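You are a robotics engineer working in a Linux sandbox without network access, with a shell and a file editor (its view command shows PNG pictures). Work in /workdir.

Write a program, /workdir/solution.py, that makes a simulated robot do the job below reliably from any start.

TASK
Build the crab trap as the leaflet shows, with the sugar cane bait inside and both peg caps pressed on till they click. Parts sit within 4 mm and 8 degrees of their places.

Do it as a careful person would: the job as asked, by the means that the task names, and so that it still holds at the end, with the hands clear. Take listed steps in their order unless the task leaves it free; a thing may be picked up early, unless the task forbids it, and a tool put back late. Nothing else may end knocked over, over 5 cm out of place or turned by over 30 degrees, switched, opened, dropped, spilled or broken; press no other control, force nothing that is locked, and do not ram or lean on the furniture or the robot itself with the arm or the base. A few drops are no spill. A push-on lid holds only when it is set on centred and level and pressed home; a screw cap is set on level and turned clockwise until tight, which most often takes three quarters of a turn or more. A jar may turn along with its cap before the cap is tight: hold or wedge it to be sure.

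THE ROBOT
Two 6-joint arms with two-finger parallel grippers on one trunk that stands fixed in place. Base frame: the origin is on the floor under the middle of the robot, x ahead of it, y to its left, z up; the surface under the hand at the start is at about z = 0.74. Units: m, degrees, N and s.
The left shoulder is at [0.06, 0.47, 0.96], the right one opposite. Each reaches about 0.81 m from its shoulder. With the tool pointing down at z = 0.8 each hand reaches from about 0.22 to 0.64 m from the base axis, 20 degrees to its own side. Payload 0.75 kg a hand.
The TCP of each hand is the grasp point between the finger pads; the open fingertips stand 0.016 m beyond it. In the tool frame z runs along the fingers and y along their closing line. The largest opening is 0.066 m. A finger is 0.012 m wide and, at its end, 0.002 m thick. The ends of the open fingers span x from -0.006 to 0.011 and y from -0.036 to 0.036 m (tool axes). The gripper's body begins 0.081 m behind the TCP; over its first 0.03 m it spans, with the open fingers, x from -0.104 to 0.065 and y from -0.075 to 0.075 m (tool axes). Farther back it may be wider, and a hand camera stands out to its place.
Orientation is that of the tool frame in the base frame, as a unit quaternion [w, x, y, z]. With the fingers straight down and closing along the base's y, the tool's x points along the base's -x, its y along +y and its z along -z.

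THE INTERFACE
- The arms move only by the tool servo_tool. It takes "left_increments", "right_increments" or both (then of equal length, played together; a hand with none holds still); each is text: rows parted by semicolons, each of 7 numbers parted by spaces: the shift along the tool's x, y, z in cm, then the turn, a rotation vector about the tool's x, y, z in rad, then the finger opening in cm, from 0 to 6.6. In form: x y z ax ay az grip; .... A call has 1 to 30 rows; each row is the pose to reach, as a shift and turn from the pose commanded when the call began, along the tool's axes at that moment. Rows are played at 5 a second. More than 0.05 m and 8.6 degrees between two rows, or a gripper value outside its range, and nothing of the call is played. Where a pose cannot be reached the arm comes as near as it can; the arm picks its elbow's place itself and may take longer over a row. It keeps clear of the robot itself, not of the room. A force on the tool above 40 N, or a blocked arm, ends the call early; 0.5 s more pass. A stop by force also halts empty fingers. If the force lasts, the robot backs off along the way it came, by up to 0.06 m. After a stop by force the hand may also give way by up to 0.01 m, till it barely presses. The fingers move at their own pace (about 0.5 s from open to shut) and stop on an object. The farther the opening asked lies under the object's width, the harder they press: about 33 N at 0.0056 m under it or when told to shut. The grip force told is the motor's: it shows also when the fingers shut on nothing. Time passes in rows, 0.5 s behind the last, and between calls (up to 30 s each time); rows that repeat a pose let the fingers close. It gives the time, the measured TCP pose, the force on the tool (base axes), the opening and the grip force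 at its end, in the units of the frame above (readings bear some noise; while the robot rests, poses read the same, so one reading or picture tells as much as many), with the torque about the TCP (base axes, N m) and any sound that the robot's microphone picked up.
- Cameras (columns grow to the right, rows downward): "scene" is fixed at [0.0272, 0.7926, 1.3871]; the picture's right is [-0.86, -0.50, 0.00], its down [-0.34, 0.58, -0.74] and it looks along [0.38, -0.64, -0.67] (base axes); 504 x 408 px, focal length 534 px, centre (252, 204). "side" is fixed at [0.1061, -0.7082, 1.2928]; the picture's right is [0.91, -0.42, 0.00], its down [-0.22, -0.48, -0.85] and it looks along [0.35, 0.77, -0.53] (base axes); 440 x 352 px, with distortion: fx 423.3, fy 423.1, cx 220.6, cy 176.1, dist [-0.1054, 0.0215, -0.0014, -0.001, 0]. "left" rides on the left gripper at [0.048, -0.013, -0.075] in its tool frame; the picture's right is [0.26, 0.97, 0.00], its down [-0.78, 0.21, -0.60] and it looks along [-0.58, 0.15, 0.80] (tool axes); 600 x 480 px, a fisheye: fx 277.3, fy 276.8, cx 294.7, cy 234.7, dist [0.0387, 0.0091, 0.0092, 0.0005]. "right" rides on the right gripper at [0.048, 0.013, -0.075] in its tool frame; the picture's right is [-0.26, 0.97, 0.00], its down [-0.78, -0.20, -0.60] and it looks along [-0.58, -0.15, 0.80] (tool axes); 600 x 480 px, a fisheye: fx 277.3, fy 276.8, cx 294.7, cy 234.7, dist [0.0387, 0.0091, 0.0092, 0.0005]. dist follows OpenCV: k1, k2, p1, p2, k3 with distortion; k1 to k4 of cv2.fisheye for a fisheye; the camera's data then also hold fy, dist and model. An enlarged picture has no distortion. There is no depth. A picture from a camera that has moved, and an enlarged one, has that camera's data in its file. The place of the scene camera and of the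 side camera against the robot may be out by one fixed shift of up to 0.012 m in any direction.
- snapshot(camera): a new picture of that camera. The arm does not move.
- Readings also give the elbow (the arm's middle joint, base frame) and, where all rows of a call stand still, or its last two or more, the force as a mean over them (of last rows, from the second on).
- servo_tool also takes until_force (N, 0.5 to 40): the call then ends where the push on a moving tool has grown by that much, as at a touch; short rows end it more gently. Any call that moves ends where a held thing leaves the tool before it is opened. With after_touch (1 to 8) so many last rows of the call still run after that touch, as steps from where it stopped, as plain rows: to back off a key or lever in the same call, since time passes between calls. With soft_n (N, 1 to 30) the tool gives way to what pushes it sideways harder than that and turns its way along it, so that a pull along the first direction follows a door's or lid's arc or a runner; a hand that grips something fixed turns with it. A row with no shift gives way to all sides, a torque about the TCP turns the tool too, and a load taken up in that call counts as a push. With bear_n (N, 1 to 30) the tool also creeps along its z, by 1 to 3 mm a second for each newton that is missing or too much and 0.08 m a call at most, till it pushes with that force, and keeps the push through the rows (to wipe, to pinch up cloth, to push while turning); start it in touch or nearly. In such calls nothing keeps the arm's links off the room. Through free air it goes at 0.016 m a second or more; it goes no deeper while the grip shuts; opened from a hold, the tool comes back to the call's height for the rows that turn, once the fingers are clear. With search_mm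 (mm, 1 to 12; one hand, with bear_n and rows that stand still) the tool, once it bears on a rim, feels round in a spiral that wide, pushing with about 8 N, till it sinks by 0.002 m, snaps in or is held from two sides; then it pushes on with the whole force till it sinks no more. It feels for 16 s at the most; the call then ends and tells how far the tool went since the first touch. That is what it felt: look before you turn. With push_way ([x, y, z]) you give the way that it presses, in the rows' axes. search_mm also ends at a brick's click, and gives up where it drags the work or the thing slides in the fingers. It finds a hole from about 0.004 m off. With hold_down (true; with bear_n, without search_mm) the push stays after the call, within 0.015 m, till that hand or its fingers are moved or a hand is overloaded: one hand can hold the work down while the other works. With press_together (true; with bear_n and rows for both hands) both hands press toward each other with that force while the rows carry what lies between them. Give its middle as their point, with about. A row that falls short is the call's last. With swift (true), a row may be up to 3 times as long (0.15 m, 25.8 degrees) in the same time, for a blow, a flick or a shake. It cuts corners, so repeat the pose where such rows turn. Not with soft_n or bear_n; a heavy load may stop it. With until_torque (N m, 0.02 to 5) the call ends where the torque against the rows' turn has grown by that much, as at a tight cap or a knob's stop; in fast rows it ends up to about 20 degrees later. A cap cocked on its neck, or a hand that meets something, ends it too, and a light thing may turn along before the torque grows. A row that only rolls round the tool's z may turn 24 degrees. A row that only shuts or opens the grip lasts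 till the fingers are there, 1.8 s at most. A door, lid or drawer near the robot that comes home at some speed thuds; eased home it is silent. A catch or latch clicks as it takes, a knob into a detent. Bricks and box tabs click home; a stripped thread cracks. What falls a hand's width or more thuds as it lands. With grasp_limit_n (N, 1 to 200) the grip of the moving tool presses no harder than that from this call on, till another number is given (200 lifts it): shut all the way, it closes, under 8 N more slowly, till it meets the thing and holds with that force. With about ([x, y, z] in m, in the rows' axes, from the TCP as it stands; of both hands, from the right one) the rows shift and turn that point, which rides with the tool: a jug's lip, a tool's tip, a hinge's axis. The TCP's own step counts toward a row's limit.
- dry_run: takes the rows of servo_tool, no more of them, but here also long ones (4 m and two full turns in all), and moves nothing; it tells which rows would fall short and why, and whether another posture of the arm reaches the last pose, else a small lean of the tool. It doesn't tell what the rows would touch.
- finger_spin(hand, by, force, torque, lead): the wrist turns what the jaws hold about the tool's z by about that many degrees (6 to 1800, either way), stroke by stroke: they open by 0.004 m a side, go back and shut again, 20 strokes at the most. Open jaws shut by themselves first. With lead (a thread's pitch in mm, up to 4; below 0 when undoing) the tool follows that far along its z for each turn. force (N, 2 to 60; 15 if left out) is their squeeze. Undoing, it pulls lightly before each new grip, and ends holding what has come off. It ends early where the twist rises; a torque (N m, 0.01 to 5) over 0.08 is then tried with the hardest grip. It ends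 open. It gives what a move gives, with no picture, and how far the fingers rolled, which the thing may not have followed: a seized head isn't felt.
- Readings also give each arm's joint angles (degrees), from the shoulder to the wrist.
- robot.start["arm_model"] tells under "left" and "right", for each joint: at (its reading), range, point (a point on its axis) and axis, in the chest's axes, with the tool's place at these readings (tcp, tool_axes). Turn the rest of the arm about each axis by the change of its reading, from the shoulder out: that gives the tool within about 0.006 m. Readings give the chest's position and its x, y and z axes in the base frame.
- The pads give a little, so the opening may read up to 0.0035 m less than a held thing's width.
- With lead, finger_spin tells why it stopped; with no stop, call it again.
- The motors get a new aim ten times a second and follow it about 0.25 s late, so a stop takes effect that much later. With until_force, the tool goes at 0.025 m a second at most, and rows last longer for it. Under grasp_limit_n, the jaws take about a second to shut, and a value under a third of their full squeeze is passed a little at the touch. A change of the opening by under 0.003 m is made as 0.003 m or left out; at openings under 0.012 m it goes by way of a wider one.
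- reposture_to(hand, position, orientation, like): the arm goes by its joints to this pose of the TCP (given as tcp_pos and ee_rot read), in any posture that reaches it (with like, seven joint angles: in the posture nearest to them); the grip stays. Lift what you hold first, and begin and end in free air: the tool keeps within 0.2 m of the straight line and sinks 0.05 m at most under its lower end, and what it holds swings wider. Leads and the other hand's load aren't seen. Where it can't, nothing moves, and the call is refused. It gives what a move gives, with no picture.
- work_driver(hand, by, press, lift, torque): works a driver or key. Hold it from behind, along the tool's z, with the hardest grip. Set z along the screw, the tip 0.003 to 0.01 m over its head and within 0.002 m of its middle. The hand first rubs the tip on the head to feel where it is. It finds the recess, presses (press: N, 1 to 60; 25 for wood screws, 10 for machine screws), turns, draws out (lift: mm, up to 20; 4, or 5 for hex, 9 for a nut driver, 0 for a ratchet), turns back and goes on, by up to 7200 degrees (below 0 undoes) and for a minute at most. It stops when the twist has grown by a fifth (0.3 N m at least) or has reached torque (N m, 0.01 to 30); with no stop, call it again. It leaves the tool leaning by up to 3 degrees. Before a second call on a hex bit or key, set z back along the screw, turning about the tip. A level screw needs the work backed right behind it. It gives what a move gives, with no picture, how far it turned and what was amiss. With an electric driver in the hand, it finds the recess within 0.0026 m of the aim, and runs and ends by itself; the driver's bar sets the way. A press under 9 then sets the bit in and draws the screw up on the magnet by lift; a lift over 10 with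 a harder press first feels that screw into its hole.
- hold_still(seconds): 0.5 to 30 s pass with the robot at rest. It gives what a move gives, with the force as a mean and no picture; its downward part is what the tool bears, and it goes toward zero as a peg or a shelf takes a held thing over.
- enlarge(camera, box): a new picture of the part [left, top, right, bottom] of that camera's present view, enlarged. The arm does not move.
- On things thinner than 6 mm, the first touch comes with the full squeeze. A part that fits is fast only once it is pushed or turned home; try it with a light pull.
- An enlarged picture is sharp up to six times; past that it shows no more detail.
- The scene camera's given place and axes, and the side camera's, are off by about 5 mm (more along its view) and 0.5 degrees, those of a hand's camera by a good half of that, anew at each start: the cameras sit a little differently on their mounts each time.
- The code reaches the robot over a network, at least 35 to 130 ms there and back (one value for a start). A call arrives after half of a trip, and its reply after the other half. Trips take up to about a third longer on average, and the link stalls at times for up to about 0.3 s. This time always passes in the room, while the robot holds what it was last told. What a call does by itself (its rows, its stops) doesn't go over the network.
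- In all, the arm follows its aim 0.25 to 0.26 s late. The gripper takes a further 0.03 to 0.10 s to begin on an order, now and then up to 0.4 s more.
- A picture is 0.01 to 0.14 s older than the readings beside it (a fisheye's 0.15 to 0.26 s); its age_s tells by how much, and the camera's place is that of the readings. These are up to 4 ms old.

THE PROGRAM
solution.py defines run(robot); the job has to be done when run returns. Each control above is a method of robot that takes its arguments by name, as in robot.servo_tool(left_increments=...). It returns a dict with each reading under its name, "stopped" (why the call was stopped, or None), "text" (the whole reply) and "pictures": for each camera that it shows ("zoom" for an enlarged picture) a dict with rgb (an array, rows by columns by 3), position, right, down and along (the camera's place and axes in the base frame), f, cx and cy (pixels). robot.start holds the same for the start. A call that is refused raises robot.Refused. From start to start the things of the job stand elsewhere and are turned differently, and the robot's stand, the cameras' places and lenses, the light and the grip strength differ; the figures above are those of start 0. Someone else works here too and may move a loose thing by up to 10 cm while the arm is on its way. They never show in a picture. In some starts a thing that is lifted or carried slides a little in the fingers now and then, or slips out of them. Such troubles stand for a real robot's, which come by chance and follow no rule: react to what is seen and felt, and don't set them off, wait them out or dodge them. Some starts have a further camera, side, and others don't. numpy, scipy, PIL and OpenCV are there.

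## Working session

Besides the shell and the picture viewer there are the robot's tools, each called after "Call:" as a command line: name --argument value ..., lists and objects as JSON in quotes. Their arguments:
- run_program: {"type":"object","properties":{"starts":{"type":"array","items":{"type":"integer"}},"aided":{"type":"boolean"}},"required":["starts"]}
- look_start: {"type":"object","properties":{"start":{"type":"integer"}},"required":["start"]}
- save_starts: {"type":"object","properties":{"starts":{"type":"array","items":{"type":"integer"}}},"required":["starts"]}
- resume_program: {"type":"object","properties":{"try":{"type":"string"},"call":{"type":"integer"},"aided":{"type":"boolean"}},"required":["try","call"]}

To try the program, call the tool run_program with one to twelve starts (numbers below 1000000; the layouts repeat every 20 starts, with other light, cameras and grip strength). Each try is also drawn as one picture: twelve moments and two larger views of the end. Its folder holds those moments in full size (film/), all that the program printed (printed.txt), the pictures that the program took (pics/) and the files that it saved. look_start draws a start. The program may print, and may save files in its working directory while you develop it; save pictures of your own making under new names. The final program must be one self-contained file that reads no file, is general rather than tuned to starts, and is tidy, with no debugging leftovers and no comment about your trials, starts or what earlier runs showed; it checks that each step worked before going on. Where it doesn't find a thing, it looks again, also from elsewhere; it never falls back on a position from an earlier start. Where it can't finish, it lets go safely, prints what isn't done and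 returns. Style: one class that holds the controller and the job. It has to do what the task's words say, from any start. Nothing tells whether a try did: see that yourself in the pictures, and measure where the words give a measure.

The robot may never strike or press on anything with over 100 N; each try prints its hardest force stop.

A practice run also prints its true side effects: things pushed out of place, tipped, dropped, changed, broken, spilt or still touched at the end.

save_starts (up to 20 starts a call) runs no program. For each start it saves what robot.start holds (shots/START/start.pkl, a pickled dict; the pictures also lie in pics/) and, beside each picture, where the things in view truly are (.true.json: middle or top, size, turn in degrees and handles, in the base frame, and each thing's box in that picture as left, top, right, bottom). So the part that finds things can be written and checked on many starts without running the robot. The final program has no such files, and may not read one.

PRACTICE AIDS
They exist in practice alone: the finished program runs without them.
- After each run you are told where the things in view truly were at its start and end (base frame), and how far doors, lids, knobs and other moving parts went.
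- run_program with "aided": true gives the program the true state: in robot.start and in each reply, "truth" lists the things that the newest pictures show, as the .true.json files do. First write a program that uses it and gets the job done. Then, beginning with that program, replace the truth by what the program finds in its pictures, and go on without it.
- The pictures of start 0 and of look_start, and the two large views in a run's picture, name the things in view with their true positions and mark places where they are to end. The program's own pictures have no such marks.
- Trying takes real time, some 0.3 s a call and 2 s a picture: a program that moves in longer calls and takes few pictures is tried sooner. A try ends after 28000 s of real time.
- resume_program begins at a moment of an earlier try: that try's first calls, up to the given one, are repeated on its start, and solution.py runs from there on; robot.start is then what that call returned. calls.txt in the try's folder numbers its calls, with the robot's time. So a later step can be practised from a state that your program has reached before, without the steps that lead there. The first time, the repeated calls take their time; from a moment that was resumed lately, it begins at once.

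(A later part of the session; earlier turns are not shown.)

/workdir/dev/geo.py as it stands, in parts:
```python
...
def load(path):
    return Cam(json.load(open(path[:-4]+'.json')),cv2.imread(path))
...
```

```bash
cd /workdir && cat src/e_motion.py src/h_hand.py
```

```text
    def look(self, arm):
        """Takes a picture and refines every thing in it; tells of each whether it was found."""
        view = self.view(arm)
        found = {}
        for thing in sorted(self.things, key=lambda thing: -length(thing.shape.size)):
            found[id(thing)] = self.track(view, thing)
        self.note("look", view)
        return lambda thing: found[id(thing)]

    # ---- Moving ----

    @staticmethod
    def commanded(arm, q):
        """The pose to command for these true joint angles, given the joints' sag and friction."""
        frames = joint_frames(arm.hand, q)
        elbow, hand = (apply(inverse(frames[0]), point)[0]
                       for point in (frames[2][:3, 3], apply(frames[5], (0, 0, 80))))
        sag = np.array([0, 0.00195 * hand + 0.0012 * elbow, 0.00195 * (hand - elbow), 0, 0, 0])
        friction = (0.29, 0.22, 0.2, 0.14, 0.15, 0.3) + 0.42 * abs(sag)
        return tool_pose(arm.hand, q - arm.offsets - sag + friction * arm.slide)

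    def anchor(self, arm):
        """Holds the tool where it is, in free air, by a command whose pose is known."""
        if not arm.anchored:
            arm.command = self.commanded(arm, arm.q + arm.offsets)
            rotation = np.roll(Rotation.from_matrix(arm.command[:3, :3]).as_quat(), 1)
            self.read(self.robot.reposture_to(
                hand=arm.hand, position=(arm.command[:3, 3] / 1000).tolist(),
                orientation=rotation.tolist()))
            arm.anchored = True

    def send(self, arm, commands, opening=None, **options):
        """Plays commanded poses, at most 30, and gives the reply."""
        arm.opening = arm.opening if opening is None else float(np.clip(opening, 0, 66))
        rows = []
        for step in inverse(arm.command) @ np.array(commands):
            row = np.r_[difference(step, shift()) * (0.1, 0.1, 0.1, 1, 1, 1), arm.opening / 10]
            rows.append(" ".join(f"{value:.5f}" for value in row))
        reply = self.robot.servo_tool(**{arm.hand + "_increments": "; ".join(rows)}, **options)
        self.read(reply)
        arm.command = commands[-1]
        self.note("send", arm, commands, options)
        if reply["stopped"] or options:
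            arm.command, arm.anchored = tool_pose(arm.hand, arm.q), False
        return reply

    def follow(self, arm, path, opening=None, rest=0):
        """Leads the joints along true joint angles, a row each, against their friction."""
        commands, last = [arm.command], arm.q + arm.offsets
        for q in path:
            push = np.clip((q - last) / 0.12, -1, 1)
            arm.slide, last = push + (1 - abs(push)) * 0.7 * arm.slide, q
            goal = self.commanded(arm, q)
            step = difference(goal, commands[-1])
            parts = int(max(length(step[:3]) / 48, length(step[3:]) / 0.146)) + 1
            commands += list(between(commands[-1], goal, parts + 1)[1:])
        commands = commands[1:] + commands[-1:] * rest
        for first in range(0, len(commands), 30):
            stopped = self.send(arm, commands[first:first + 30], opening)["stopped"]
            if stopped:
                raise Trouble(f"the {arm.hand} arm was stopped: {stopped}")

    @staticmethod
    def paced(arm, path, pace):
        """A dense joint path cut into rows of at most pace mm, the last ones shorter."""
        poses = tool_pose(arm.hand, path)
        turns = Rotation.from_matrix(poses[1:, :3, :3] @ np.swapaxes(poses[:-1, :3, :3], 1, 2))
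        rows = np.maximum(length(np.diff(poses[:, :3, 3], axis=0)) / pace, turns.magnitude() / 0.13)
        rows = np.r_[0, np.cumsum(rows + 1e-9)]
        ease = min(1.0, rows[-1] / 3)
        marks = np.linspace(0, rows[-1] - ease, int(rows[-1] - ease) + 2)[1:]
        marks = np.r_[marks, rows[-1] - ease / 3, rows[-1]] if ease > 0.5 else np.r_[rows[-1]]
        return np.stack([np.interp(marks, rows, angles) for angles in path.T], axis=1)

    def angles(self, arm, poses):
        """True joint angles that bring the tool to these poses."""
        q = joint_angles(arm.hand, poses @ inverse(arm.tool.pose))
        if np.isnan(q).any():
            raise Trouble(f"the {arm.hand} arm does not reach there")
        return q

    def glide(self, arm, goal, pace=15.0, opening=None, rest=0):
        """Moves the tool straight to a pose."""
        path = self.angles(arm, between(self.where(arm.tool), goal, 12))
        self.follow(arm, self.paced(arm, path, pace), opening, rest)

    def settle(self, arm, goal, across=1.5, height=2.0, tries=4):
        """Corrects the tool's place until it is near enough to a pose."""
        for _ in range(tries):
            error = difference(goal, self.where(arm.tool))
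            if length(error[:2]) < across and abs(error[2]) < height:
                return
            self.follow(arm, [self.angles(arm, goal)])

    def grip(self, arm, opening, rest=1):
        self.send(arm, [arm.command] * (1 + rest), opening)

    def surroundings(self):
        """The robot's stand, the table and what else must be kept off."""
        found = [(shift(), np.array(ROBOT_AND_TABLE))]
        for tray in self.all("tray"):
            found.append((tray.pose, np.array(NEIGHBOURS)))
            for (y0, z0), (y1, z1), x0, x1 in STANDS:
                slope = turn("x", np.degrees(np.arctan2(z1 - z0, y1 - y0)))
                found.append((tray.pose @ shift(0, y0, z0) @ slope,
                              np.array([(x0, x1, 0, np.hypot(y1 - y0, z1 - z0), -3, 3)])))
        return found

    def all(self, kind):
        return [thing for thing in self.things if thing.kind == kind]

    def solids(self, things):
        return [(self.where(thing), thing.shape.bounds) for thing in things]

    def obstacles(self, *without):
        return self.surroundings() + self.solids(
            thing for thing in self.things if not any(thing is other for other in without))

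    def raised(self, arm, pose, height):
        """Joint angles with the tool at this height, drawn toward the shoulder as far as needed."""
        inward = unit((SHOULDERS[arm.hand] - pose[:3, 3]) * (1, 1, 0))
        lifted = [shift(*inward[:2] * pull, max(0, height - pose[2, 3])) @ pose
                  for pull in range(0, 200, 10)]
        q = joint_angles(arm.hand, np.array(lifted))
        return q[np.argmax(q[:, 2] > 24)]

    def travel(self, arm, goal, opening=None, rest=2):
        """Takes the tool to a pose by a way that keeps it and its load off everything."""
        self.anchor(arm)
        start, first, last = self.where(arm.tool), arm.q + arm.offsets, self.angles(arm, goal)
        balls = hand_balls(max(arm.width, opening or 0))
        if arm.held:
            load = arm.held.shape.balls
            balls = np.vstack([balls, np.c_[apply(arm.held.pose, load[:, :3]), load[:, 3]]])
        obstacles = self.obstacles(arm.held)
        ends = clearance(np.array([start, goal]), balls, obstacles)
        best = (-np.inf, None)
        for attempt in range(60):
            vias = []
            if attempt:
                height = min(start[2, 3], goal[2, 3]) + 40 * (1 + (attempt - 1) % 6)
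                aside = self.random.normal(0, 40, (2, 2)) * (attempt > 6)
                vias = [self.raised(arm, shift(*offset) @ end, height)
                        for end, offset in zip((start, goal), aside)]
            corners = np.array([first, *vias, last])
            if np.isnan(corners).any():
                continue
            path = np.vstack([np.linspace(a, b, 14) for a, b in zip(corners, corners[1:])])
            poses = tool_pose(arm.hand, path)
            gone = np.r_[0, np.cumsum(length(np.diff(poses[:, :3, 3], axis=0)))]
            wanted = np.minimum(28, np.minimum(ends[0] + 0.2 * np.maximum(gone - 25, 0),
                                               ends[1] + 0.2 * np.maximum(gone[-1] - gone - 25, 0)))
            margin = (clearance(poses, balls, obstacles) - wanted).min()
            if margin > best[0]:
                best = (margin, corners)
            if margin > -3:
                break
        self.note("travel", arm, attempt, best[0], ends)
        if best[0] < -15:
            raise Trouble(f"the {arm.hand} arm has no free way")
        legs = [self.paced(arm, np.linspace(a, b, 14), 34.0) for a, b in zip(best[1], best[1][1:])]
        self.follow(arm, np.vstack(legs), opening, rest)

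    def make_way(self, arm):
        """Parks the other arm at its own side."""
        for other in self.arms:
            park = shift(*SHOULDERS[other.hand] + (230, 0, 120)) @ DOWN
            if other is not arm and length(difference(park, self.where(other.tool))[:3]) > 60:
                self.travel(other, park, rest=0)


    # ---- Handling ----

    def confirm(self, arm, thing):
        """Looks, and makes sure that the thing is where it is thought to be."""
        if not self.look(arm)(thing):
            raise Trouble(f"the {thing.kind} is not where it was")

    def close_on(self, arm, thing, grip):
        """Brings the open fingers round a thing and shuts them on it."""
        width = GRIPS[thing.kind][0]
        self.make_way(arm)
        self.travel(arm, shift(z=self.headroom(arm, self.where(thing) @ grip, 55)) @ self.where(thing) @ grip, width + 26)
        self.confirm(arm, thing)
        self.glide(arm, self.where(thing) @ grip, 10, width + 18)
        self.confirm(arm, thing)
        self.settle(arm, self.where(thing) @ grip)
        self.grip(arm, 0, 3)
        if abs(arm.width - width) > 3:
            raise Trouble(f"the fingers did not shut on the {thing.kind}")

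    def headroom(self, arm, pose, wanted):
        """How far, up to the wanted height, the tool can rise straight from a pose."""
        lifts = np.linspace(wanted, 10, 10)
        q = joint_angles(arm.hand, np.array([shift(z=lift) @ pose for lift in lifts]))
        return lifts[np.argmax(np.r_[q[:-1, 2] > 22, True])]

    def withdraw(self, arm, height):
        """Lifts the tool straight up."""
        pose = self.where(arm.tool)
        self.glide(arm, shift(z=self.headroom(arm, pose, height)) @ pose, 10, rest=2)

    def take(self, way):
        """Picks a part up and finds how it sits in the fingers."""
        arm, thing = way.arm, way.thing
        self.close_on(arm, thing, way.grip)
        error = difference(self.where(arm.tool) @ inverse(way.grip), self.where(thing))
        found = inverse(way.grip) @ inverse(self.where(thing)) @ self.where(arm.tool)
        twist = difference(inverse(shift(*-PAD) @ found @ shift(*PAD)), shift()) * (1, 0, 1, 0, 1, 0)
        self.note("took", twist)
        pose = twisted(shift(*PAD), twist) @ shift(*-PAD) @ inverse(way.hold)
        arm.held = thing
        self.attach(thing, arm.tool, pose, (0.7, 0.15, 0.7, 0.4, 0.5, 0.3), PAD)
        self.withdraw(arm, 36)

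    def let_go(self, arm, thing):
        """Takes the load off the tool and opens the fingers."""
        arm.slide = np.zeros(6)
        self.follow(arm, [arm.q + arm.offsets])
        self.grip(arm, GRIPS[thing.kind][0] + 12, 2)
        arm.held = None

    # ---- Fitting ----

    def placement(self, way):
        """The held part's pose against the frame."""
        return inverse(self.all("frame")[0].pose) @ self.where(way.thing)

    def above(self, way, point):
        """How high a point of the held part, given in the frame's axes as seated, is above its seat."""
        return apply(self.placement(way) @ inverse(way.seat), point)[2] - point[2]

    def aim(self, way, height):
        """The tool's pose that holds the part on its way in, at this height above its seat."""
        aside = np.interp(height, (60, 70, 99, 108), (0, 1.5, 1.5, -2.5)) if way.thing.kind == "board" else 0
        return self.all("frame")[0].pose @ shift(aside, 0, height) @ way.seat @ inverse(way.thing.pose)

    def swayed(self, way, height, point, sway, pivot=None):
        """That pose with a point of the part swung aside by the wrist alone."""
        frame, tool = self.all("frame")[0].pose @ shift(z=height), self.aim(way, height)
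        wrist = apply(tool, (0, 0, -WRIST_TO_TCP))
        lever, sway = apply(frame, point) - wrist, frame[:3, :2] @ sway
        axis = unit(np.cross(lever, sway) if pivot is None else apply(frame, pivot) - wrist)
        angle = sway @ sway / (np.cross(axis, lever) @ sway + 1e-9)
        return twisted(shift(*wrist), np.r_[0, 0, 0, axis * angle]) @ shift(*-wrist) @ tool

    def rub(self, way, rim, point, sways, pivot=None):
        """Lowers the part past a rim, lightly and from side to side; tells whether the hand sank."""
        height = min(self.above(way, point), rim + 3)
        for sway in sways:
            now = self.above(way, point)
            if now < rim - 5:
                return True
            height = max(height - 1.2, now - 3.5)
            self.follow(way.arm, [self.angles(way.arm, self.swayed(way, height, point, sway, pivot))])
            self.note("rub", way, point, height - rim, rim, sway)
        return False
```

```bash
cd /workdir && cat src/f_plan.py src/g_frame.py
```

```text
    # ---- Planning ----

    def grips(self, thing):
        """Ways to hold a thing: poses of the tool in its axes, to take it and once it is lifted."""
        places = GRIPS[thing.kind][1]
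        spins = {"frame": range(0, 360, 90)}.get(thing.kind, (0, 180))
        tilts, leans = range(-45, 46, 5), (0,)
        if thing.kind in ROUND:
            spins, tilts = range(0, 360, 15), range(-45, 46, 15)
        if thing.kind in ("grille", "door"):
            leans = range(-24, 25, 8)
        table = np.array([(*place, spin, tilt, lean) for place, spin, tilt, lean
                          in itertools.product(places, spins, tilts, leans)], float)
        base = turn("z", table[:, 3]) @ DOWN
        base[:, :3, 3] = table[:, :3]
        finger = turn("y", table[:, 4]) @ shift(*-PAD)
        cost = ((table[:, 4] + 5) / 18) ** 2 + (table[:, 5] / 5) ** 2
        if thing.kind == "board":
            to_camera = -table[:, 0] * np.cos(np.radians(table[:, 3]))
            cost += ((to_camera + table[:, 4] - 58) / 35) ** 2
        elif thing.kind != "frame":
            cost += (table[:, 0] / 20) ** 2 + (table[:, 2].max() - table[:, 2]) / 30
        return SimpleNamespace(taking=base @ turn("x", table[:, 5]) @ finger, holding=base @ finger,
                               tilt=table[:, 4], cost=cost)

    @staticmethod
    def strain(arm, poses, *lifts):
        """A cost for working at these poses and as much above them; infinite out of reach."""
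        q = np.array([joint_angles(arm.hand, shift(z=lift) @ poses) for lift in lifts])
        cost = (np.maximum(45 - q[..., 2], 0) / 14) ** 2 + (q[..., 5] / 150) ** 2
        return np.where(reachable(q), cost, np.inf).max(0)

    @staticmethod
    def crowding(gaps, least=1.0):
        """A cost for working with so little room."""
        return np.where(gaps > least, 3 * np.exp(-np.maximum(gaps, 0) / 6), np.inf)

    def taking_costs(self, thing, grips, without=()):
        """For each arm, the cost of taking a thing by each grip where it now stands."""
        pose, width = self.where(thing), GRIPS[thing.kind][0]
        tools = pose @ grips.taking
        strains = np.array([self.strain(arm, tools, 0, 28) for arm in self.arms])
        some = np.isfinite(strains).any(0)
        balls, obstacles = hand_balls(width + 18), self.obstacles(thing, *without)
        gaps = np.minimum.reduce([
            clearance(tools[some], balls, obstacles),
            clearance(shift(z=25) @ tools[some], balls, obstacles),
            clearance(tools[some], balls, self.solids([thing])) + 3])
        strains[:, some] += self.crowding(gaps) + grips.cost[some]
        return strains

    def ways(self, kind, seats, built, without=()):
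        """Every way to take a loose part of this kind and to hold it at one of the seats."""
        found = []
        for thing in self.all(kind):
            if thing.fitted or any(thing is other for other in without):
                continue
            grips = self.grips(thing)
            for arm, costs in zip(self.arms, self.taking_costs(thing, grips, without)):
                order = np.argsort(costs)[:np.isfinite(costs).sum()]
                spins = (0,) if kind in ("roof", "lever") else (0, 180)
                if kind in ROUND:
                    order = order[np.unique(grips.tilt[order], return_index=True)[1]]
                    spins = range(0, 360, 15)
                for index, seat, spin in itertools.product(order[:120], seats, spins):
                    found.append(SimpleNamespace(
                        arm=arm, thing=thing, grip=grips.taking[index], hold=grips.holding[index],
                        seat=seat @ turn("z", spin), cost=costs[index]))
        if found:
            tools = np.array([way.seat @ way.hold for way in found])
            room = self.crowding(clearance(tools, hand_balls(GRIPS[kind][0] + 8), built))
            for way, tool, extra in zip(found, tools, room):
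                way.tool, way.cost = tool, way.cost + extra + 0.7 * (kind == "board" and tool[0, 0] < 0)
        return sorted((way for way in found if np.isfinite(way.cost)), key=lambda way: way.cost)

    def fitting_costs(self, ways, lead, frames):
        """The whole cost of each way with the frame at each of these poses."""
        costs = np.full((len(frames), len(ways)), np.inf)
        for arm in self.arms:
            own = [i for i, way in enumerate(ways) if way.arm is arm]
            if own:
                tools = frames[:, None] @ np.array([ways[i].tool for i in own])
                costs[:, own] = self.strain(arm, tools, 0, lead + 22) + [ways[i].cost for i in own]
        return costs

    def trap(self):
        """The frame and the parts that are in it."""
        return self.all("frame") + [thing for thing in self.things if thing.fitted]

    def free_seats(self, kind, seats):
        taken = [thing.seat[:3, 3] for thing in self.all(kind) if thing.fitted]
        return [seat for seat in seats if all(length(seat[:3, 3] - place) > 5 for place in taken)]

    def best_way(self, kind, seats, lead):
        """The best way to fit a part with the frame where it is, or None."""
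        frame = self.all("frame")[0].pose
        built = [(inverse(frame) @ pose, boxes) for pose, boxes in self.solids(self.trap())]
        ways = self.ways(kind, self.free_seats(kind, seats), built)
        if not ways:
            return None
        costs = self.fitting_costs(ways, lead, frame[None])[0]
        for thing in self.all(kind):
            own = [i for i, way in enumerate(ways) if way.thing is thing and np.isfinite(costs[i])]
            if own:
                tools = frame @ np.array([ways[i].tool for i in own])
                balls, obstacles = hand_balls(GRIPS[kind][0] + 8), self.obstacles(thing, *self.trap())
                costs[own] += self.crowding(np.minimum.reduce(
                    [clearance(shift(z=lift) @ tools, balls, obstacles)
                     for lift in (0, lead / 2, lead + 22)]), 4.0)
        best = ways[np.argmin(costs)]
        best.cost = costs.min()
        return best if np.isfinite(best.cost) else None


    # ---- Sliding the frame within reach ----

    def bench_gaps(self, things):
        """A function that tells how far points are from these things and the bench's limits."""
        tray, cell, corner = self.all("tray")[0].pose, 2.0, np.array([-500.0, -200.0])
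        free = np.zeros((250, 700), np.uint8)
        rows = (np.array([BENCH_FRONT - 25, BENCH_BACK]) - corner[1]) / cell
        free[int(rows[0]):int(rows[1]), 1:-1] = 1
        for pose, boxes in self.solids(things) + [(tray, np.array(NEIGHBOURS))]:
            for box in boxes:
                points = apply(inverse(tray) @ pose, list(itertools.product(*box.reshape(3, 2))))
                hull = cv2.convexHull(np.int32(np.round((points[:, :2] - corner) / cell)))
                cv2.fillConvexPoly(free, hull, 0)
        distance = cv2.distanceTransform(free, cv2.DIST_L2, 5) * cell
        return lambda points: pixel_values(
            distance, (apply(inverse(tray), points)[..., :2] - corner) / cell)

    def outlook(self, steps, frames):
        """For each step, what it would cost with the frame at each of these poses."""
        frame = self.all("frame")[0]
        built = [(inverse(frame.pose) @ pose, boxes) for pose, boxes in self.solids(self.trap())]
        used, filled, costs = self.trap(), [], []
        for kind, seats, lead in steps:
            seat = next(seat for seat in self.free_seats(kind, seats)
                        if not any(seat is other for other in filled))
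            ways = self.ways(kind, [seat], built, used)
            ways = [way for arm in self.arms for way in self.varied(w for w in ways if w.arm is arm)]
            if ways:
                table = self.fitting_costs(ways, lead, frames)
                tools = frames @ np.array([way.tool for way in ways])[table.argmin(1)]
                room = clearance(tools, BODY_BALLS, self.surroundings())
                costs.append(table.min(1) + np.minimum(self.crowding(room, 6.0), 6))
                used.append(ways[0].thing)
            else:
                costs.append(np.zeros(len(frames)))
            filled.append(seat)
            built.append((seat, self.shapes[kind].bounds))
        return np.array(costs)

    @staticmethod
    def varied(ways):
        """The cheapest of each group of ways that bring the wrist to about the same place."""
        groups = {}
        for way in ways:
            wrist = np.round(apply(way.tool, (0, 0, -WRIST_TO_TCP)) / 25)
            groups.setdefault((*wrist, round(heading(way.tool) / 60)), way)
        return list(groups.values())[:90]

    def frame_routes(self, steps):
        """Routes to better places for the frame, the most promising first."""
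        frame = self.all("frame")[0]
        x, y, yaw = np.meshgrid(*[np.arange(-18, 19) * 12.0] * 2, np.arange(45) * 8.0, indexing="ij")
        poses = turn("z", heading(frame.pose) + yaw.ravel())
        poses[:, :3, 3] = frame.pose[:3, 3] + np.c_[x.ravel(), y.ravel(), np.zeros(x.size)]
        start = np.ravel_multi_index((18, 18, 0), x.shape)
        loose = [thing for thing in self.things if thing is not frame and not thing.fitted]
        small = [thing for thing in loose if thing.kind in SMALL]
        gaps = self.bench_gaps([thing for thing in loose if thing.kind not in SMALL])
        rim = box_edges((-125, 125, -60, 60, 0, 0), 18.0)[0]
        rim = np.unique(rim, axis=0)
        room = np.concatenate([gaps(apply(some, rim)).min(1) for some in np.array_split(poses, 30)])
        free = room >= min(9, room[start])
        toll = 1 + 4 * np.exp(-room / 10)
        for thing in small:
            toll += 12 * (self.frame_gap(poses, thing) < 14)
        index = np.arange(x.size).reshape(x.shape)
        links = []
        for step in itertools.product((-1, 0, 1), repeat=3):
            first, second = index.ravel(), np.roll(index, step, (0, 1, 2)).ravel()
            usable = free[first] & free[second] & (length(poses[first, :3, 3] - poses[second, :3, 3]) < 20)
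            links.append(np.c_[first, second, (toll[first] + toll[second]) / 2 * length(step)][usable])
        first, second, weight = np.vstack(links).T
        graph = csr_matrix((weight, (first.astype(int), second.astype(int))), (x.size,) * 2)
        effort, before = dijkstra(graph, indices=start, return_predecessors=True)
        goals = np.flatnonzero(np.isfinite(effort) & (room > 14) & (np.indices(x.shape).sum(0).ravel() % 3 == 0))
        costs = self.outlook(steps, poses[goals])
        total = costs[0] + np.minimum(costs[1:], 14).sum(0) + 0.08 * effort[goals]
        for goal in goals[np.argsort(total)[:min(25, np.isfinite(total).sum())]]:
            route = [goal]
            while route[-1] != start:
                route.append(before[route[-1]])
            yield poses[route[::-1]]

    def frame_gap(self, poses, thing):
        """How far a small thing stands from the frame at each of these poses."""
        middle = apply(inverse(poses), apply(self.where(thing), thing.shape.middle))
        radius = length((self.where(thing)[:2, :3] * thing.shape.size).ravel()) / 2
        return length(np.maximum(abs(middle[:, :2]) - (125, 60), 0)) - radius

    def best_drag(self, route):
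        """The arm and grip that take the frame farthest along a route, and how many poses far."""
        frame = self.all("frame")[0]
        grips = self.grips(frame)
        best = (np.inf, None)
        obstacles = self.obstacles(*self.trap())
        for arm, costs in zip(self.arms, self.taking_costs(frame, grips)):
            for index in np.argsort(costs)[:min(60, np.isfinite(costs).sum())]:
                tools = route @ grips.taking[index]
                along = self.strain(arm, tools, 0, 28)
                along += self.crowding(clearance(tools, hand_balls(42), obstacles), 8.0)
                spin = joint_angles(arm.hand, tools)[:, 5]
                count = np.argmin(np.r_[np.isfinite(along) & (abs(np.diff(spin, prepend=spin[0])) < 90), False])
                if count > 1:
                    cost = costs[index] + 0.3 * along[:count].max() + (count < len(route)) * 8 - 2 * count
                    if cost < best[0]:
                        best = (cost, (arm, grips.taking[index], count))
        return best[1]

    def drag(self, arm, grip, route):
        """Takes the frame by a post and slides it along a route."""
        frame = self.all("frame")[0]
        self.close_on(arm, frame, grip)
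        hold = inverse(frame.pose) @ self.where(arm.tool)
        path = self.angles(arm, route @ hold)
        path[1:-1] = (path[:-2] + path[1:-1] + path[2:]) / 3
        self.follow(arm, self.paced(arm, path, 7.0))
        for _ in range(2):
            lag = difference(route[-1] @ hold, self.where(arm.tool)) * (1, 1, 0, 0, 0, 1)
            if length(lag[:2]) > 4:
                self.follow(arm, [self.angles(arm, twisted(route[-1] @ hold, 0.8 * lag))])
        self.let_go(arm, frame)
        self.attach(frame, None, level(self.where(arm.tool) @ inverse(hold), TABLE), (4, 4, 0.05, 0.02, 0.02, 2.5))
        self.withdraw(arm, 50)
        self.confirm(arm, frame)

    def slide_frame(self, steps):
        """Slides the frame to where the next step, and as many as may be, can be done."""
        frame = self.all("frame")[0]
        start = frame.pose
        for route in self.frame_routes(steps):
            frame.pose = route[-1]
            way = self.best_way(*steps[0])
            frame.pose = start
            if way and (len(route) == 1 or self.best_drag(route)):
                break
        else:
            raise Trouble("there is no place for the frame within reach")
        self.note("route", len(route), route[-1][:2, 3], heading(route[-1]))
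        for thing in self.things:
            if thing.kind in SMALL and not thing.fitted and self.frame_gap(route, thing)[1:].min(initial=99) < 8:
                self.set_aside(thing, route)
        while len(route) > 1:
            route[0] = frame.pose
            choice = self.best_drag(route)
            if choice is None:
                raise Trouble("no hand can slide the frame on")
            arm, grip, count = choice
            self.drag(arm, grip, route[:count])
            route = route[count - 1:]
```

```bash
cd /workdir && cat dev/harness.py dev/m4.py dev/mk.sh dev/p.sh dev/t_plan.py dev/truth.py dev/load.py; cat src/y_run.py
```

```text
# ======== development harness ========
import pickle, time, traceback
np.set_printoptions(suppress=True, linewidth=200, precision=2)
KIND={'trap frame':'frame','trap roof':'roof','lever rest':'rest','trap lever':'lever','trigger stick':'stick','drop door':'door','wire grille':'grille','side board':'board','peg cap':'cap','sugar cane bait':'bait'}
DEG=np.array([1,1,1,57.3,57.3,57.3])
def tpose(t):
    k=KIND[t['name']]; return shift(t['centre'][0]*1000,t['centre'][1]*1000,t['foot_top_z'][0]*1000)@turn('z',t['yaw']+(90 if k in('door','grille') else 0))
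class Spy:
    def __init__(s,r): s.r=r; s.start=r.start; s.n=0; s.Refused=r.Refused; s.log=[]; s.truth=r.start.get('truth')
    def __getattr__(s,name):
        def call(**kw):
            s.n+=1; out=getattr(s.r,name)(**kw)
            s.log.append((name,kw,{k:({c:{a:b for a,b in p.items() if a!='rgb'} for c,p in v.items()} if k=='pictures' else v) for k,v in out.items()}))
            if 'truth' in out and name=='snapshot': s.truth=out['truth']
            return out
        return call
class Dev(CrabTrapBuilder):
    out=[]; verbose=False; dumps=[]
    def say(s,*a): print('[%d %.0fs]'%(s.robot.n,s.reply['time']),*a,flush=True)
    def save(s):
        d={k:v for k,v in vars(s).items() if k not in('robot',)}; d['reply']={k:v for k,v in s.reply.items() if k!='pictures'}
        pickle.dump(d,open('state_%04d.pkl'%s.robot.n,'wb'))
    def note(s,tag,*a):
        if tag=='fit':
            v,t,f=a
            if f and (t.kind in('frame','fingers') or t is v.arm.held or not s.convincing(f) or s.verbose): s.out.append('%s %d %.2f/%.2f/%.0f%s'%(t.kind,f.count,f.edges,f.colour,f.surprise,'' if s.convincing(f) else '!!'))
        elif tag=='look':
            v=a[0]; s.say('LOOK',v.arm.hand,' '.join(s.out)); s.out.clear()
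            im=cv2.resize(np.clip(v.image*1.2,0,255).astype(np.uint8)[:450,:,::-1],None,fx=1.5,fy=1.5,interpolation=cv2.INTER_CUBIC)
            for t in s.things:
                for u in project(v,apply(inverse(s.where(v.arm.camera)),s.outline(v,t,s.where(t))[0])): cv2.circle(im,tuple((((u+.5)*1.5-.5)*16).astype(int)),10,(0,255,0) if t is v.arm.held else (255,255,0),-1,cv2.LINE_AA,4)
            cv2.imwrite('look_%04d.jpg'%s.robot.n,im)
            s.dumps.append(dict(n=s.robot.n,hand=v.arm.hand,cam=s.where(v.arm.camera),tool=s.where(v.arm.tool),width=v.arm.width,things=[(t.kind,s.where(t),t is v.arm.held) for t in s.things],truth=s.robot.truth))
            if v.arm.held and s.robot.truth:
                t=v.arm.held; c=apply(s.where(t),t.shape.middle); L=[u for u in s.robot.truth if KIND.get(u['name'])==t.kind]
                if L: u=min(L,key=lambda u:length(np.array(u['centre'])*1000-c)); s.say('   held true-est',np.array(u['centre'])*1000-c,'tilt',u['tilt'],'yaw',u['yaw'],'est %.1f'%heading(s.where(t)),s.where(t)[:2,2]*57.3,'in hand',difference(shift(*-PAD)@t.pose@inverse(s.hold0)@shift(*PAD),shift())*DEG)
        elif tag=='send':
            arm,cmds,opt=a; r=s.reply; extra=[l for l in r['text'].split('\n') if not l.startswith(('time','left','right','chest'))]
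            if s.verbose or extra or r['stopped']: s.say('  send',arm.hand[0],len(cmds),opt or '','tcp',s.where(arm.tool)[:3,3].round(1),'lag',(s.read_pose(r,arm.hand)-arm.command)[:3,3].round(1),'w %.1f'%arm.width,'g',r[arm.hand+'_grip_force'],'F',r[arm.hand+'_force'],extra or '',r['stopped'] or '')
        elif tag=='travel':
            if a[1]>6 or s.verbose: s.say('  travel',a[0].hand,'try',a[1],'margin %.1f'%a[2],a[3])
        elif tag=='rub':
            w,p,h,rim,sw=a; d=apply(s.placement(w)@inverse(w.seat),p)-p; s.say('  rub cmd %.1f'%h,np.round(sw,1),'at',(d-(0,0,rim)).round(1),'F',s.reply[w.arm.hand+'_force'])
        elif tag=='took': s.say('took',a[0]*DEG)
        else: s.say(tag,*a)
    def attach(s,t,parent,pose,*a):
        if parent is not None and any(parent is m.tool for m in s.arms): s.hold0=pose.copy()
        super().attach(t,parent,pose,*a)
    def from_truth(s):
        st=s.robot.start
        for t in st['truth']:
            if t['name'] in KIND: s.doubt(s.new_thing(KIND[t['name']],tpose(t)),(3,3,.05,.02,.02,2))
        p=s.all('stick')[0].pose[:2,3]
        for k,d in(('tray',(0,0)),('rack',(120,-512))): s.doubt(s.new_thing(k,shift(*(p+d),740)@turn('z',-90)),(3,3,.05,.02,.02,1))
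        for a in s.arms:
            v=s.view(a,st['pictures'][a.hand]); s.calibrate_mount(v)
            for t in sorted(s.things,key=lambda t:-length(t.shape.size)): s.track(v,t)
            s.note('look',v)
def run(robot):
    b=Dev(Spy(robot))
    try: main(b)
    except Exception: traceback.print_exc(file=__import__('sys').stdout)
    pickle.dump(b.robot.log,open('calls.pkl','wb')); pickle.dump(b.dumps,open('looks.pkl','wb')); print('\n'*2500)
def main(b):
    b.from_truth(); frame=b.all('frame')[0]; b.set_aside=lambda *a:None
    b.slide_frame(STEPS[1:])
    for kind,seats,lead in STEPS[1:3]:
        way=b.best_way(kind,seats,lead); arm,t=way.arm,way.thing
        b.say('WAY',kind,arm.hand,way.cost,way.tool[:3].ravel())
        b.take(way); b.look(arm)
        def off(): return difference(b.placement(way),way.seat)*DEG
        def see(s=1):
            b.doubt(t,np.array((.3,.05,.3,.1,2,.1))*s,pivot=PAD); b.doubt(frame,np.array((1,1,0,0,0,.5))*s); b.look(arm); b.say('off',off())
        b.travel(arm,b.aim(way,lead+22)); see(.2)
        b.robot.enlarge(camera=arm.hand,box=[170,0,370,200])
        b.glide(arm,b.aim(way,lead+8),4); see(.1)
        b.glide(arm,b.aim(way,lead+3),2)
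        y=way.seat[1,3]; near,far=np.array([106.5,y,15]),np.array([-106.5,y,15])
        sways=[np.array([0,3.0*(-1)**k]) for k in range(16)]
        b.say('GATE1',b.rub(way,117,near,sways)); see()
        if b.above(way,near)>115: b.say('FAILED'); return
        b.follow(arm,[b.angles(arm,b.aim(way,h)) for h in np.arange(110,85,-3)]); see(.5)
        b.glide(arm,b.aim(way,76.2+3),2)
        b.say('GATE2',b.rub(way,76.2,far,sways,near)); see()
        if b.above(way,far)>74: b.say('FAILED'); return
        for hs in ([68,64,60,55,50],[44,38,32,26],[20,15,10,6],[4,2,0]):
            b.follow(arm,[b.angles(arm,b.aim(way,h)) for h in hs]); b.say('off',off(),b.reply[arm.hand+'_force'])
        b.let_go(arm,t); t.fitted=True; t.seat=way.seat; b.attach(t,frame,way.seat,(.7,.4,1.5,.5,.5,.2)); b.doubt(frame,(1,1,0,0,0,.5))
        b.withdraw(arm,70); b.look(arm); b.say('off',off())
#!/bin/bash
# mk.sh main.py : solution.py = core + harness + main
cd /workdir; cat src/[a-x]_*.py dev/harness.py "$@" > solution.py; python3 -m py_compile solution.py && wc -l solution.py
#!/bin/bash
# p.sh run start [from] [to] [width]
grep -v '^$' /workdir/runs/$1_start$2/printed.txt | sed 's/  */ /g; s/\[ /[/g; s/ \]/]/g' | sed -n "${3:-1},${4:-999}p" | cut -c1-${5:-190}
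from load import *
class R:
    def __init__(s,st): s.start=st
def world(s):
    b=CrabTrapBuilder(R(start(s)))
    for k,T,t in layout(s):
        if t and t['tilt']>45: T=shift(*T[:2,3],740)
        b.new_thing(k,T)
    return b
if __name__=='__main__':
  for s in map(int,sys.argv[1:]):
    b=world(s); fr=b.all('frame')[0]; out=[]; t0=time.time()
    def drag(arm,grip,route): out.append('DRAG(%s %d->%s %.0f)'%(arm.hand[0],len(route),route[-1][:2,3].round(),heading(route[-1]))); fr.pose=route[-1].copy()
    def aside(t,route): out.append('ASIDE '+t.kind)
    b.drag=drag; b.set_aside=aside
    for i,(kind,seats,lead) in enumerate(STEPS):
        w=b.best_way(kind,seats,lead)
        if w is None or w.cost>12:
            try: b.slide_frame(STEPS[i:])
            except Trouble as e: out.append(str(e))
            w=b.best_way(kind,seats,lead)
        if w is None: out.append(kind+' NONE'); break
        out.append('%s %s%.1f'%(kind[:3],w.arm.hand[0],w.cost)+('AB'[int(w.tool[0,0]<0)] if kind=='board' else '')); t=w.thing; t.parent=fr; t.pose=t.seat=w.seat; t.fitted=True
    print(s,'%.0fs'%(time.time()-t0),' '.join(out),flush=True)
import json,glob,sys,numpy as np
sys.path.insert(0,'/workdir/src')
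from a_head import *
KIND={'trap frame':'frame','trap roof':'roof','lever rest':'rest','trap lever':'lever','trigger stick':'stick','drop door':'door','wire grille':'grille','side board':'board','peg cap':'cap','sugar cane bait':'bait'}
def tpose(t):
    k=KIND[t['name']]; return shift(t['centre'][0]*1000,t['centre'][1]*1000,t['foot_top_z'][0]*1000)@turn('z',t['yaw']+(90 if k in('door','grille') else 0))
def layout(s):
    d={}
    for f in glob.glob(f'/workdir/shots/{s%20}/pics/*.true.json'):
        j=json.load(open(f)); j=j if isinstance(j,list) else j['things']
        for t in j: d[(t['name'],tuple(t['centre']))]=t
    L=[(KIND[t['name']],tpose(t),t) for t in d.values() if t['name'] in KIND]
    st=[T for k,T,t in L if k=='stick'][0]
    L+=[('tray',shift(st[0,3],st[1,3],740)@turn('z',-90),None),('rack',shift(st[0,3]+120,st[1,3]-512,740)@turn('z',-90),None)]
    return L
import sys,types,glob
sys.path.insert(0,'/workdir/dev')
import numpy as np, cv2, pickle, json, time
np.set_printoptions(suppress=True,linewidth=180,precision=2)
src=''.join(open(f).read() for f in sorted(glob.glob('/workdir/src/[a-y]_*.py')))
open('/tmp/core.py','w').write(src); sys.path.insert(0,'/tmp')
from core import *
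import core
from truth import layout,tpose,KIND
from mont import mont
def pic(f):
    d=json.load(open(f[:-4]+'.json')); d={k:np.array(v) if isinstance(v,list) else v for k,v in d.items()}; d['rgb']=cv2.imread(f)[...,::-1].copy(); return d
def start(s): return pickle.load(open(f'/workdir/shots/{s}/start.pkl','rb'))
def draw(b,view,z=1):
    im=cv2.resize(np.clip(view.image*1.2,0,255).astype(np.uint8)[...,::-1],None,fx=z,fy=z,interpolation=cv2.INTER_CUBIC)
    for t in b.things:
        P,D=b.outline(view,t,b.where(t))
        for u in project(view,apply(inverse(b.where(view.arm.camera)),P)): cv2.circle(im,tuple((((u+.5)*z-.5)*16).astype(int)),int(9*z**.5),(255,255,0),-1,cv2.LINE_AA,4)
    return im

def run(robot):
    CrabTrapBuilder(robot).build()
```

View /workdir/start0/pics/000_scene.png

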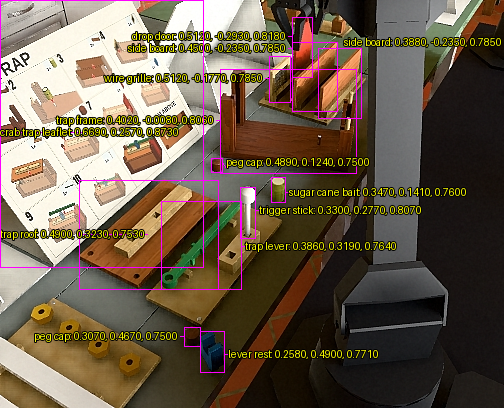

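```bash
cd /workdir && ls; ls runs; ls runs/014_start0 | head -50; python3 -c "
import json
j=json.load(open('shots/0/pics/000_scene.true.json'))
j=j if isinstance(j,list) else j['things']
for t in j: print(t)
"; ls /workdir/*.png /workdir/dev/*.png /tmp/*.png 2>/dev/null | head -80
```

```text
__pycache__
dev
pics
runs
shots
solution.py
src
start0
002_start0
003_start0
004_start0
005_start0
005_start1
005_start13
005_start3
005_start4
006_start0
006_start13
006_start4
007_start0
008_start0
009_start10
010_start0
010_start10
011_start0
011_start10
012_start0
012_start10
012_start21
012_start33
013_start0
013_start21
013_start33
014_start0
014_start13
014_start4
014_start7
calls.pkl
calls.txt
film
film.png
look_0000.jpg
look_0005.jpg
look_0007.jpg
look_0014.jpg
look_0017.jpg
look_0019.jpg
look_0023.jpg
look_0025.jpg
look_0028.jpg
look_0035.jpg
look_0037.jpg
look_0046.jpg
look_0054.jpg
look_0056.jpg
look_0058.jpg
look_0061.jpg
look_0063.jpg
look_0066.jpg
look_0072.jpg
look_0074.jpg
look_0092.jpg
looks.pkl
pics
printed.txt
solution.py
{'name': 'trap frame', 'centre': [0.402, -0.008, 0.806], 'size': [0.25, 0.12, 0.132], 'yaw': 19.0, 'tilt': 0, 'foot_top_z': [0.74, 0.872], 'box': [220, 69, 356, 173]}
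{'name': 'sugar cane bait', 'centre': [0.347, 0.141, 0.76], 'size': [0.026, 0.026, 0.04], 'yaw': -105.0, 'tilt': 0, 'foot_top_z': [0.74, 0.78], 'box': [271, 177, 285, 202]}
{'name': 'side board', 'centre': [0.388, -0.235, 0.785], 'size': [0.213, 0.008, 0.075], 'yaw': -90.0, 'tilt': 0, 'foot_top_z': [0.748, 0.823], 'box': [318, 48, 361, 118]}
{'name': 'side board', 'centre': [0.45, -0.235, 0.785], 'size': [0.213, 0.008, 0.075], 'yaw': -90.0, 'tilt': 0, 'foot_top_z': [0.748, 0.823], 'box': [292, 42, 337, 111]}
{'name': 'wire grille', 'centre': [0.512, -0.177, 0.785], 'size': [0.008, 0.083, 0.075], 'yaw': 0.0, 'tilt': 0, 'foot_top_z': [0.748, 0.823], 'box': [269, 56, 290, 102]}
{'name': 'trap roof', 'centre': [0.49, 0.323, 0.753], 'size': [0.223, 0.12, 0.026], 'yaw': -90.0, 'tilt': 0, 'foot_top_z': [0.74, 0.766], 'box': [79, 180, 218, 289]}
{'name': 'drop door', 'centre': [0.512, -0.293, 0.818], 'size': [0.008, 0.083, 0.14], 'yaw': 0.0, 'tilt': 0, 'foot_top_z': [0.748, 0.888], 'box': [292, 17, 312, 77]}
{'name': 'lever rest', 'centre': [0.258, 0.49, 0.771], 'size': [0.018, 0.028, 0.063], 'yaw': 63.0, 'tilt': 0, 'foot_top_z': [0.74, 0.803], 'box': [200, 331, 224, 372]}
{'name': 'trap lever', 'centre': [0.386, 0.319, 0.764], 'size': [0.209, 0.023, 0.012], 'yaw': -90.0, 'tilt': 0, 'foot_top_z': [0.758, 0.77], 'box': [161, 201, 241, 289]}
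{'name': 'trigger stick', 'centre': [0.33, 0.277, 0.807], 'size': [0.022, 0.022, 0.119], 'yaw': -90.0, 'tilt': 0, 'foot_top_z': [0.748, 0.867], 'box': [240, 187, 255, 238]}
{'name': 'peg cap', 'centre': [0.489, 0.124, 0.75], 'size': [0.021, 0.021, 0.02], 'yaw': 21.0, 'tilt': 0, 'foot_top_z': [0.74, 0.76], 'box': [211, 158, 222, 172]}
{'name': 'peg cap', 'centre': [0.307, 0.467, 0.75], 'size': [0.021, 0.021, 0.02], 'yaw': -88.0, 'tilt': 0, 'foot_top_z': [0.74, 0.76], 'box': [184, 327, 200, 346]}
{'name': 'crab trap leaflet', 'centre': [0.669, 0.257, 0.873], 'size': [0.42, 0.193, 0.265], 'yaw': -90.0, 'tilt': 0, 'foot_top_z': [0.74, 1.005], 'box': [0, 0, 203, 267]}
```

```bash
cd /workdir && ls pics | head -100; ls runs/00[2-4]_start0/pics | head -100
```

```text
all0.png
all1.png
leaf.png
m.png
m2.png
runs/002_start0/pics:
000_left.json
000_left.png
000_right.json
000_right.png
000_scene.json
000_scene.png
000_side.json
000_side.png
001_zoom.json
001_zoom.png
002_zoom.json
002_zoom.png
003_zoom.json
003_zoom.png
004_zoom.json
004_zoom.png
005_zoom.json
005_zoom.png
006_zoom.json
006_zoom.png
007_zoom.json
007_zoom.png

runs/003_start0/pics:
000_left.json
000_left.png
000_right.json
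000_right.png
000_scene.json
000_scene.png
000_side.json
000_side.png
001_zoom.json
001_zoom.png
002_zoom.json
002_zoom.png
003_zoom.json
003_zoom.png
004_zoom.json
004_zoom.png
005_zoom.json
005_zoom.png
006_zoom.json
006_zoom.png
007_zoom.json
007_zoom.png
008_zoom.json
008_zoom.png
009_zoom.json
009_zoom.png
010_zoom.json
010_zoom.png
011_zoom.json
011_zoom.png

runs/004_start0/pics:
000_left.json
000_left.png
000_right.json
000_right.png
000_scene.json
000_scene.png
000_side.json
000_side.png
002_left.json
002_left.png
003_zoom.json
003_zoom.png
004_zoom.json
004_zoom.png
005_zoom.json
005_zoom.png
018_left.json
018_left.png
```

View /workdir/pics/leaf.png

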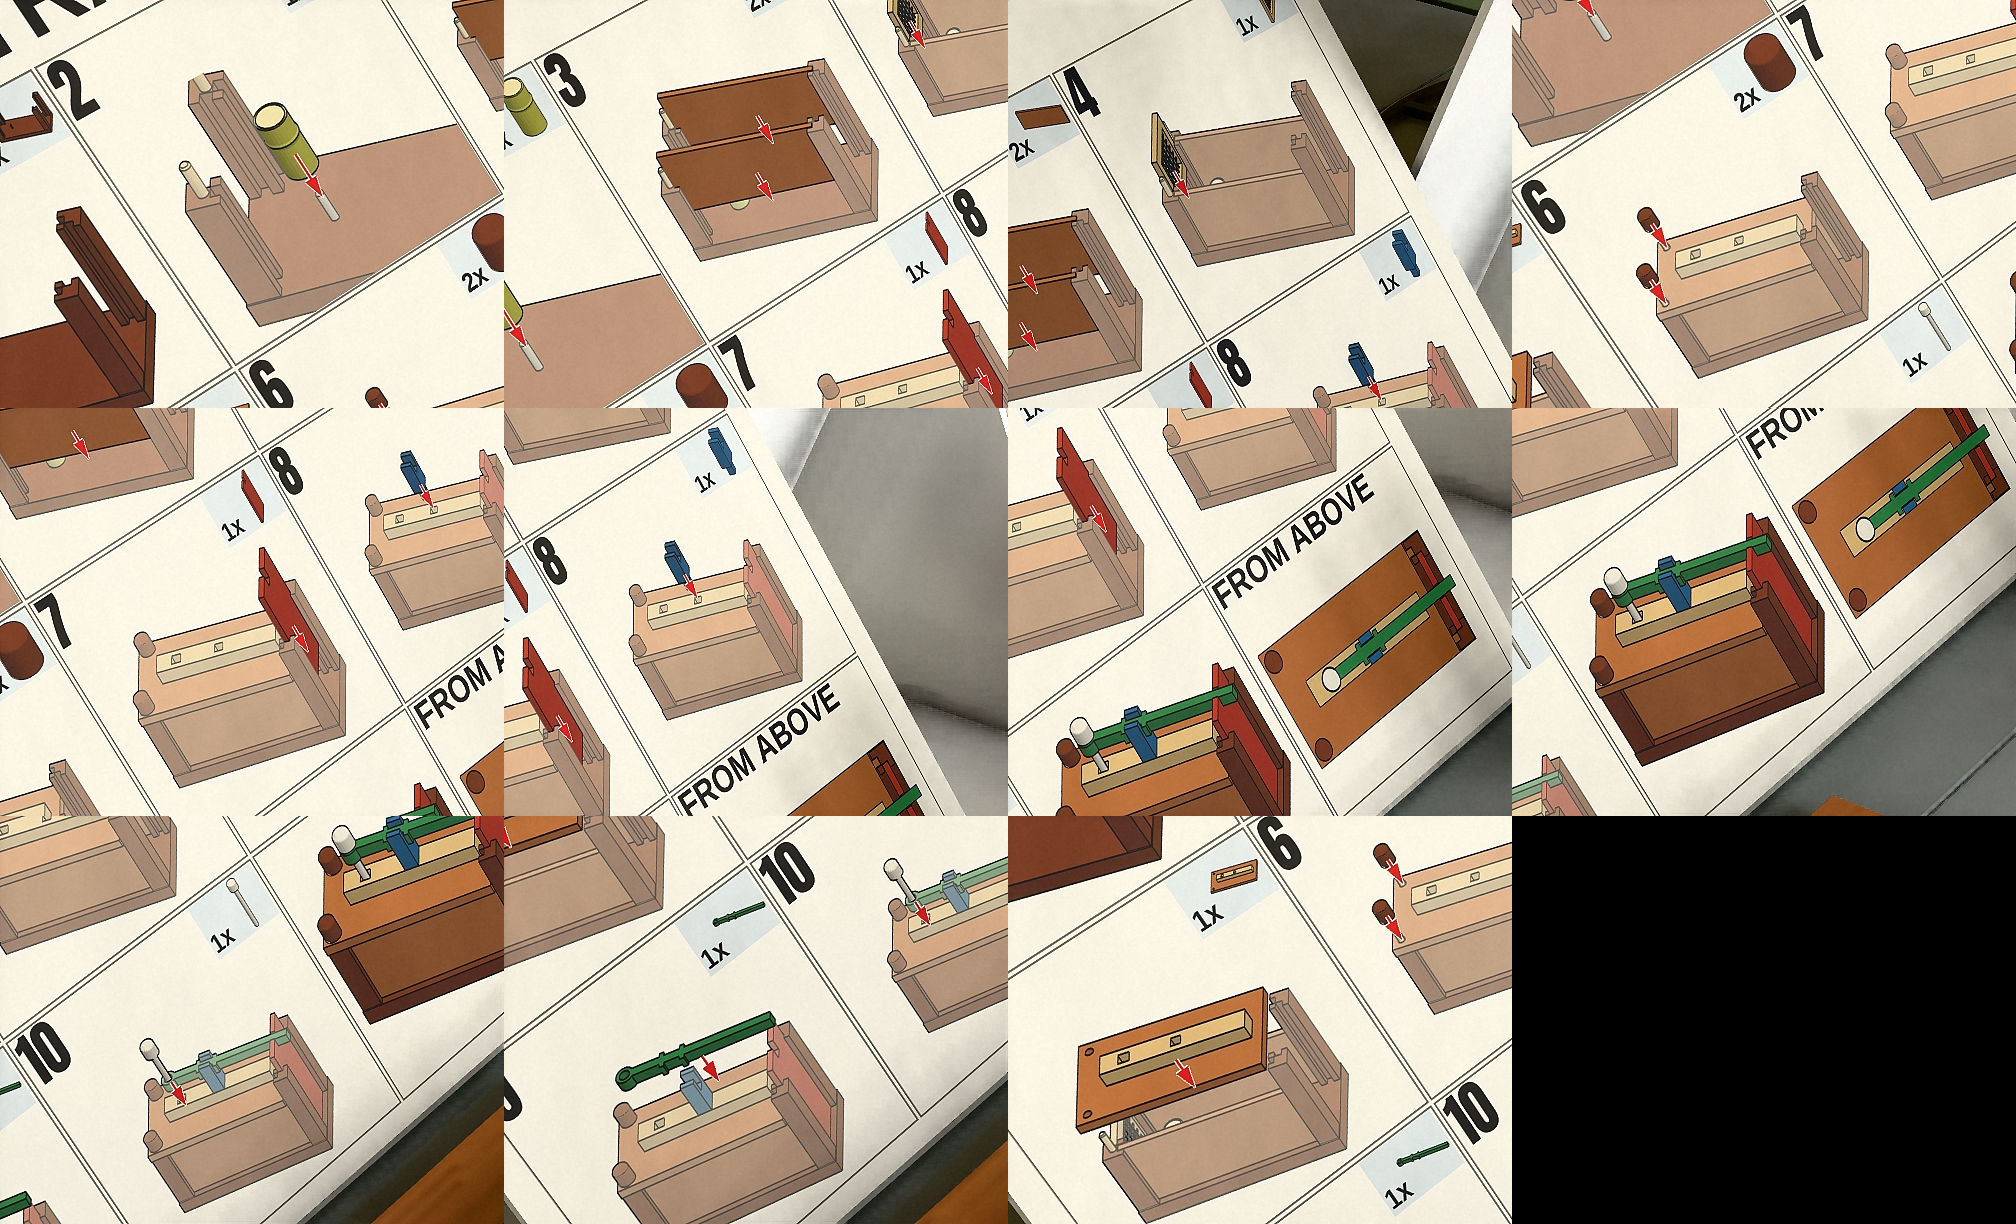

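View /workdir/runs/014_start0/look_0035.jpg

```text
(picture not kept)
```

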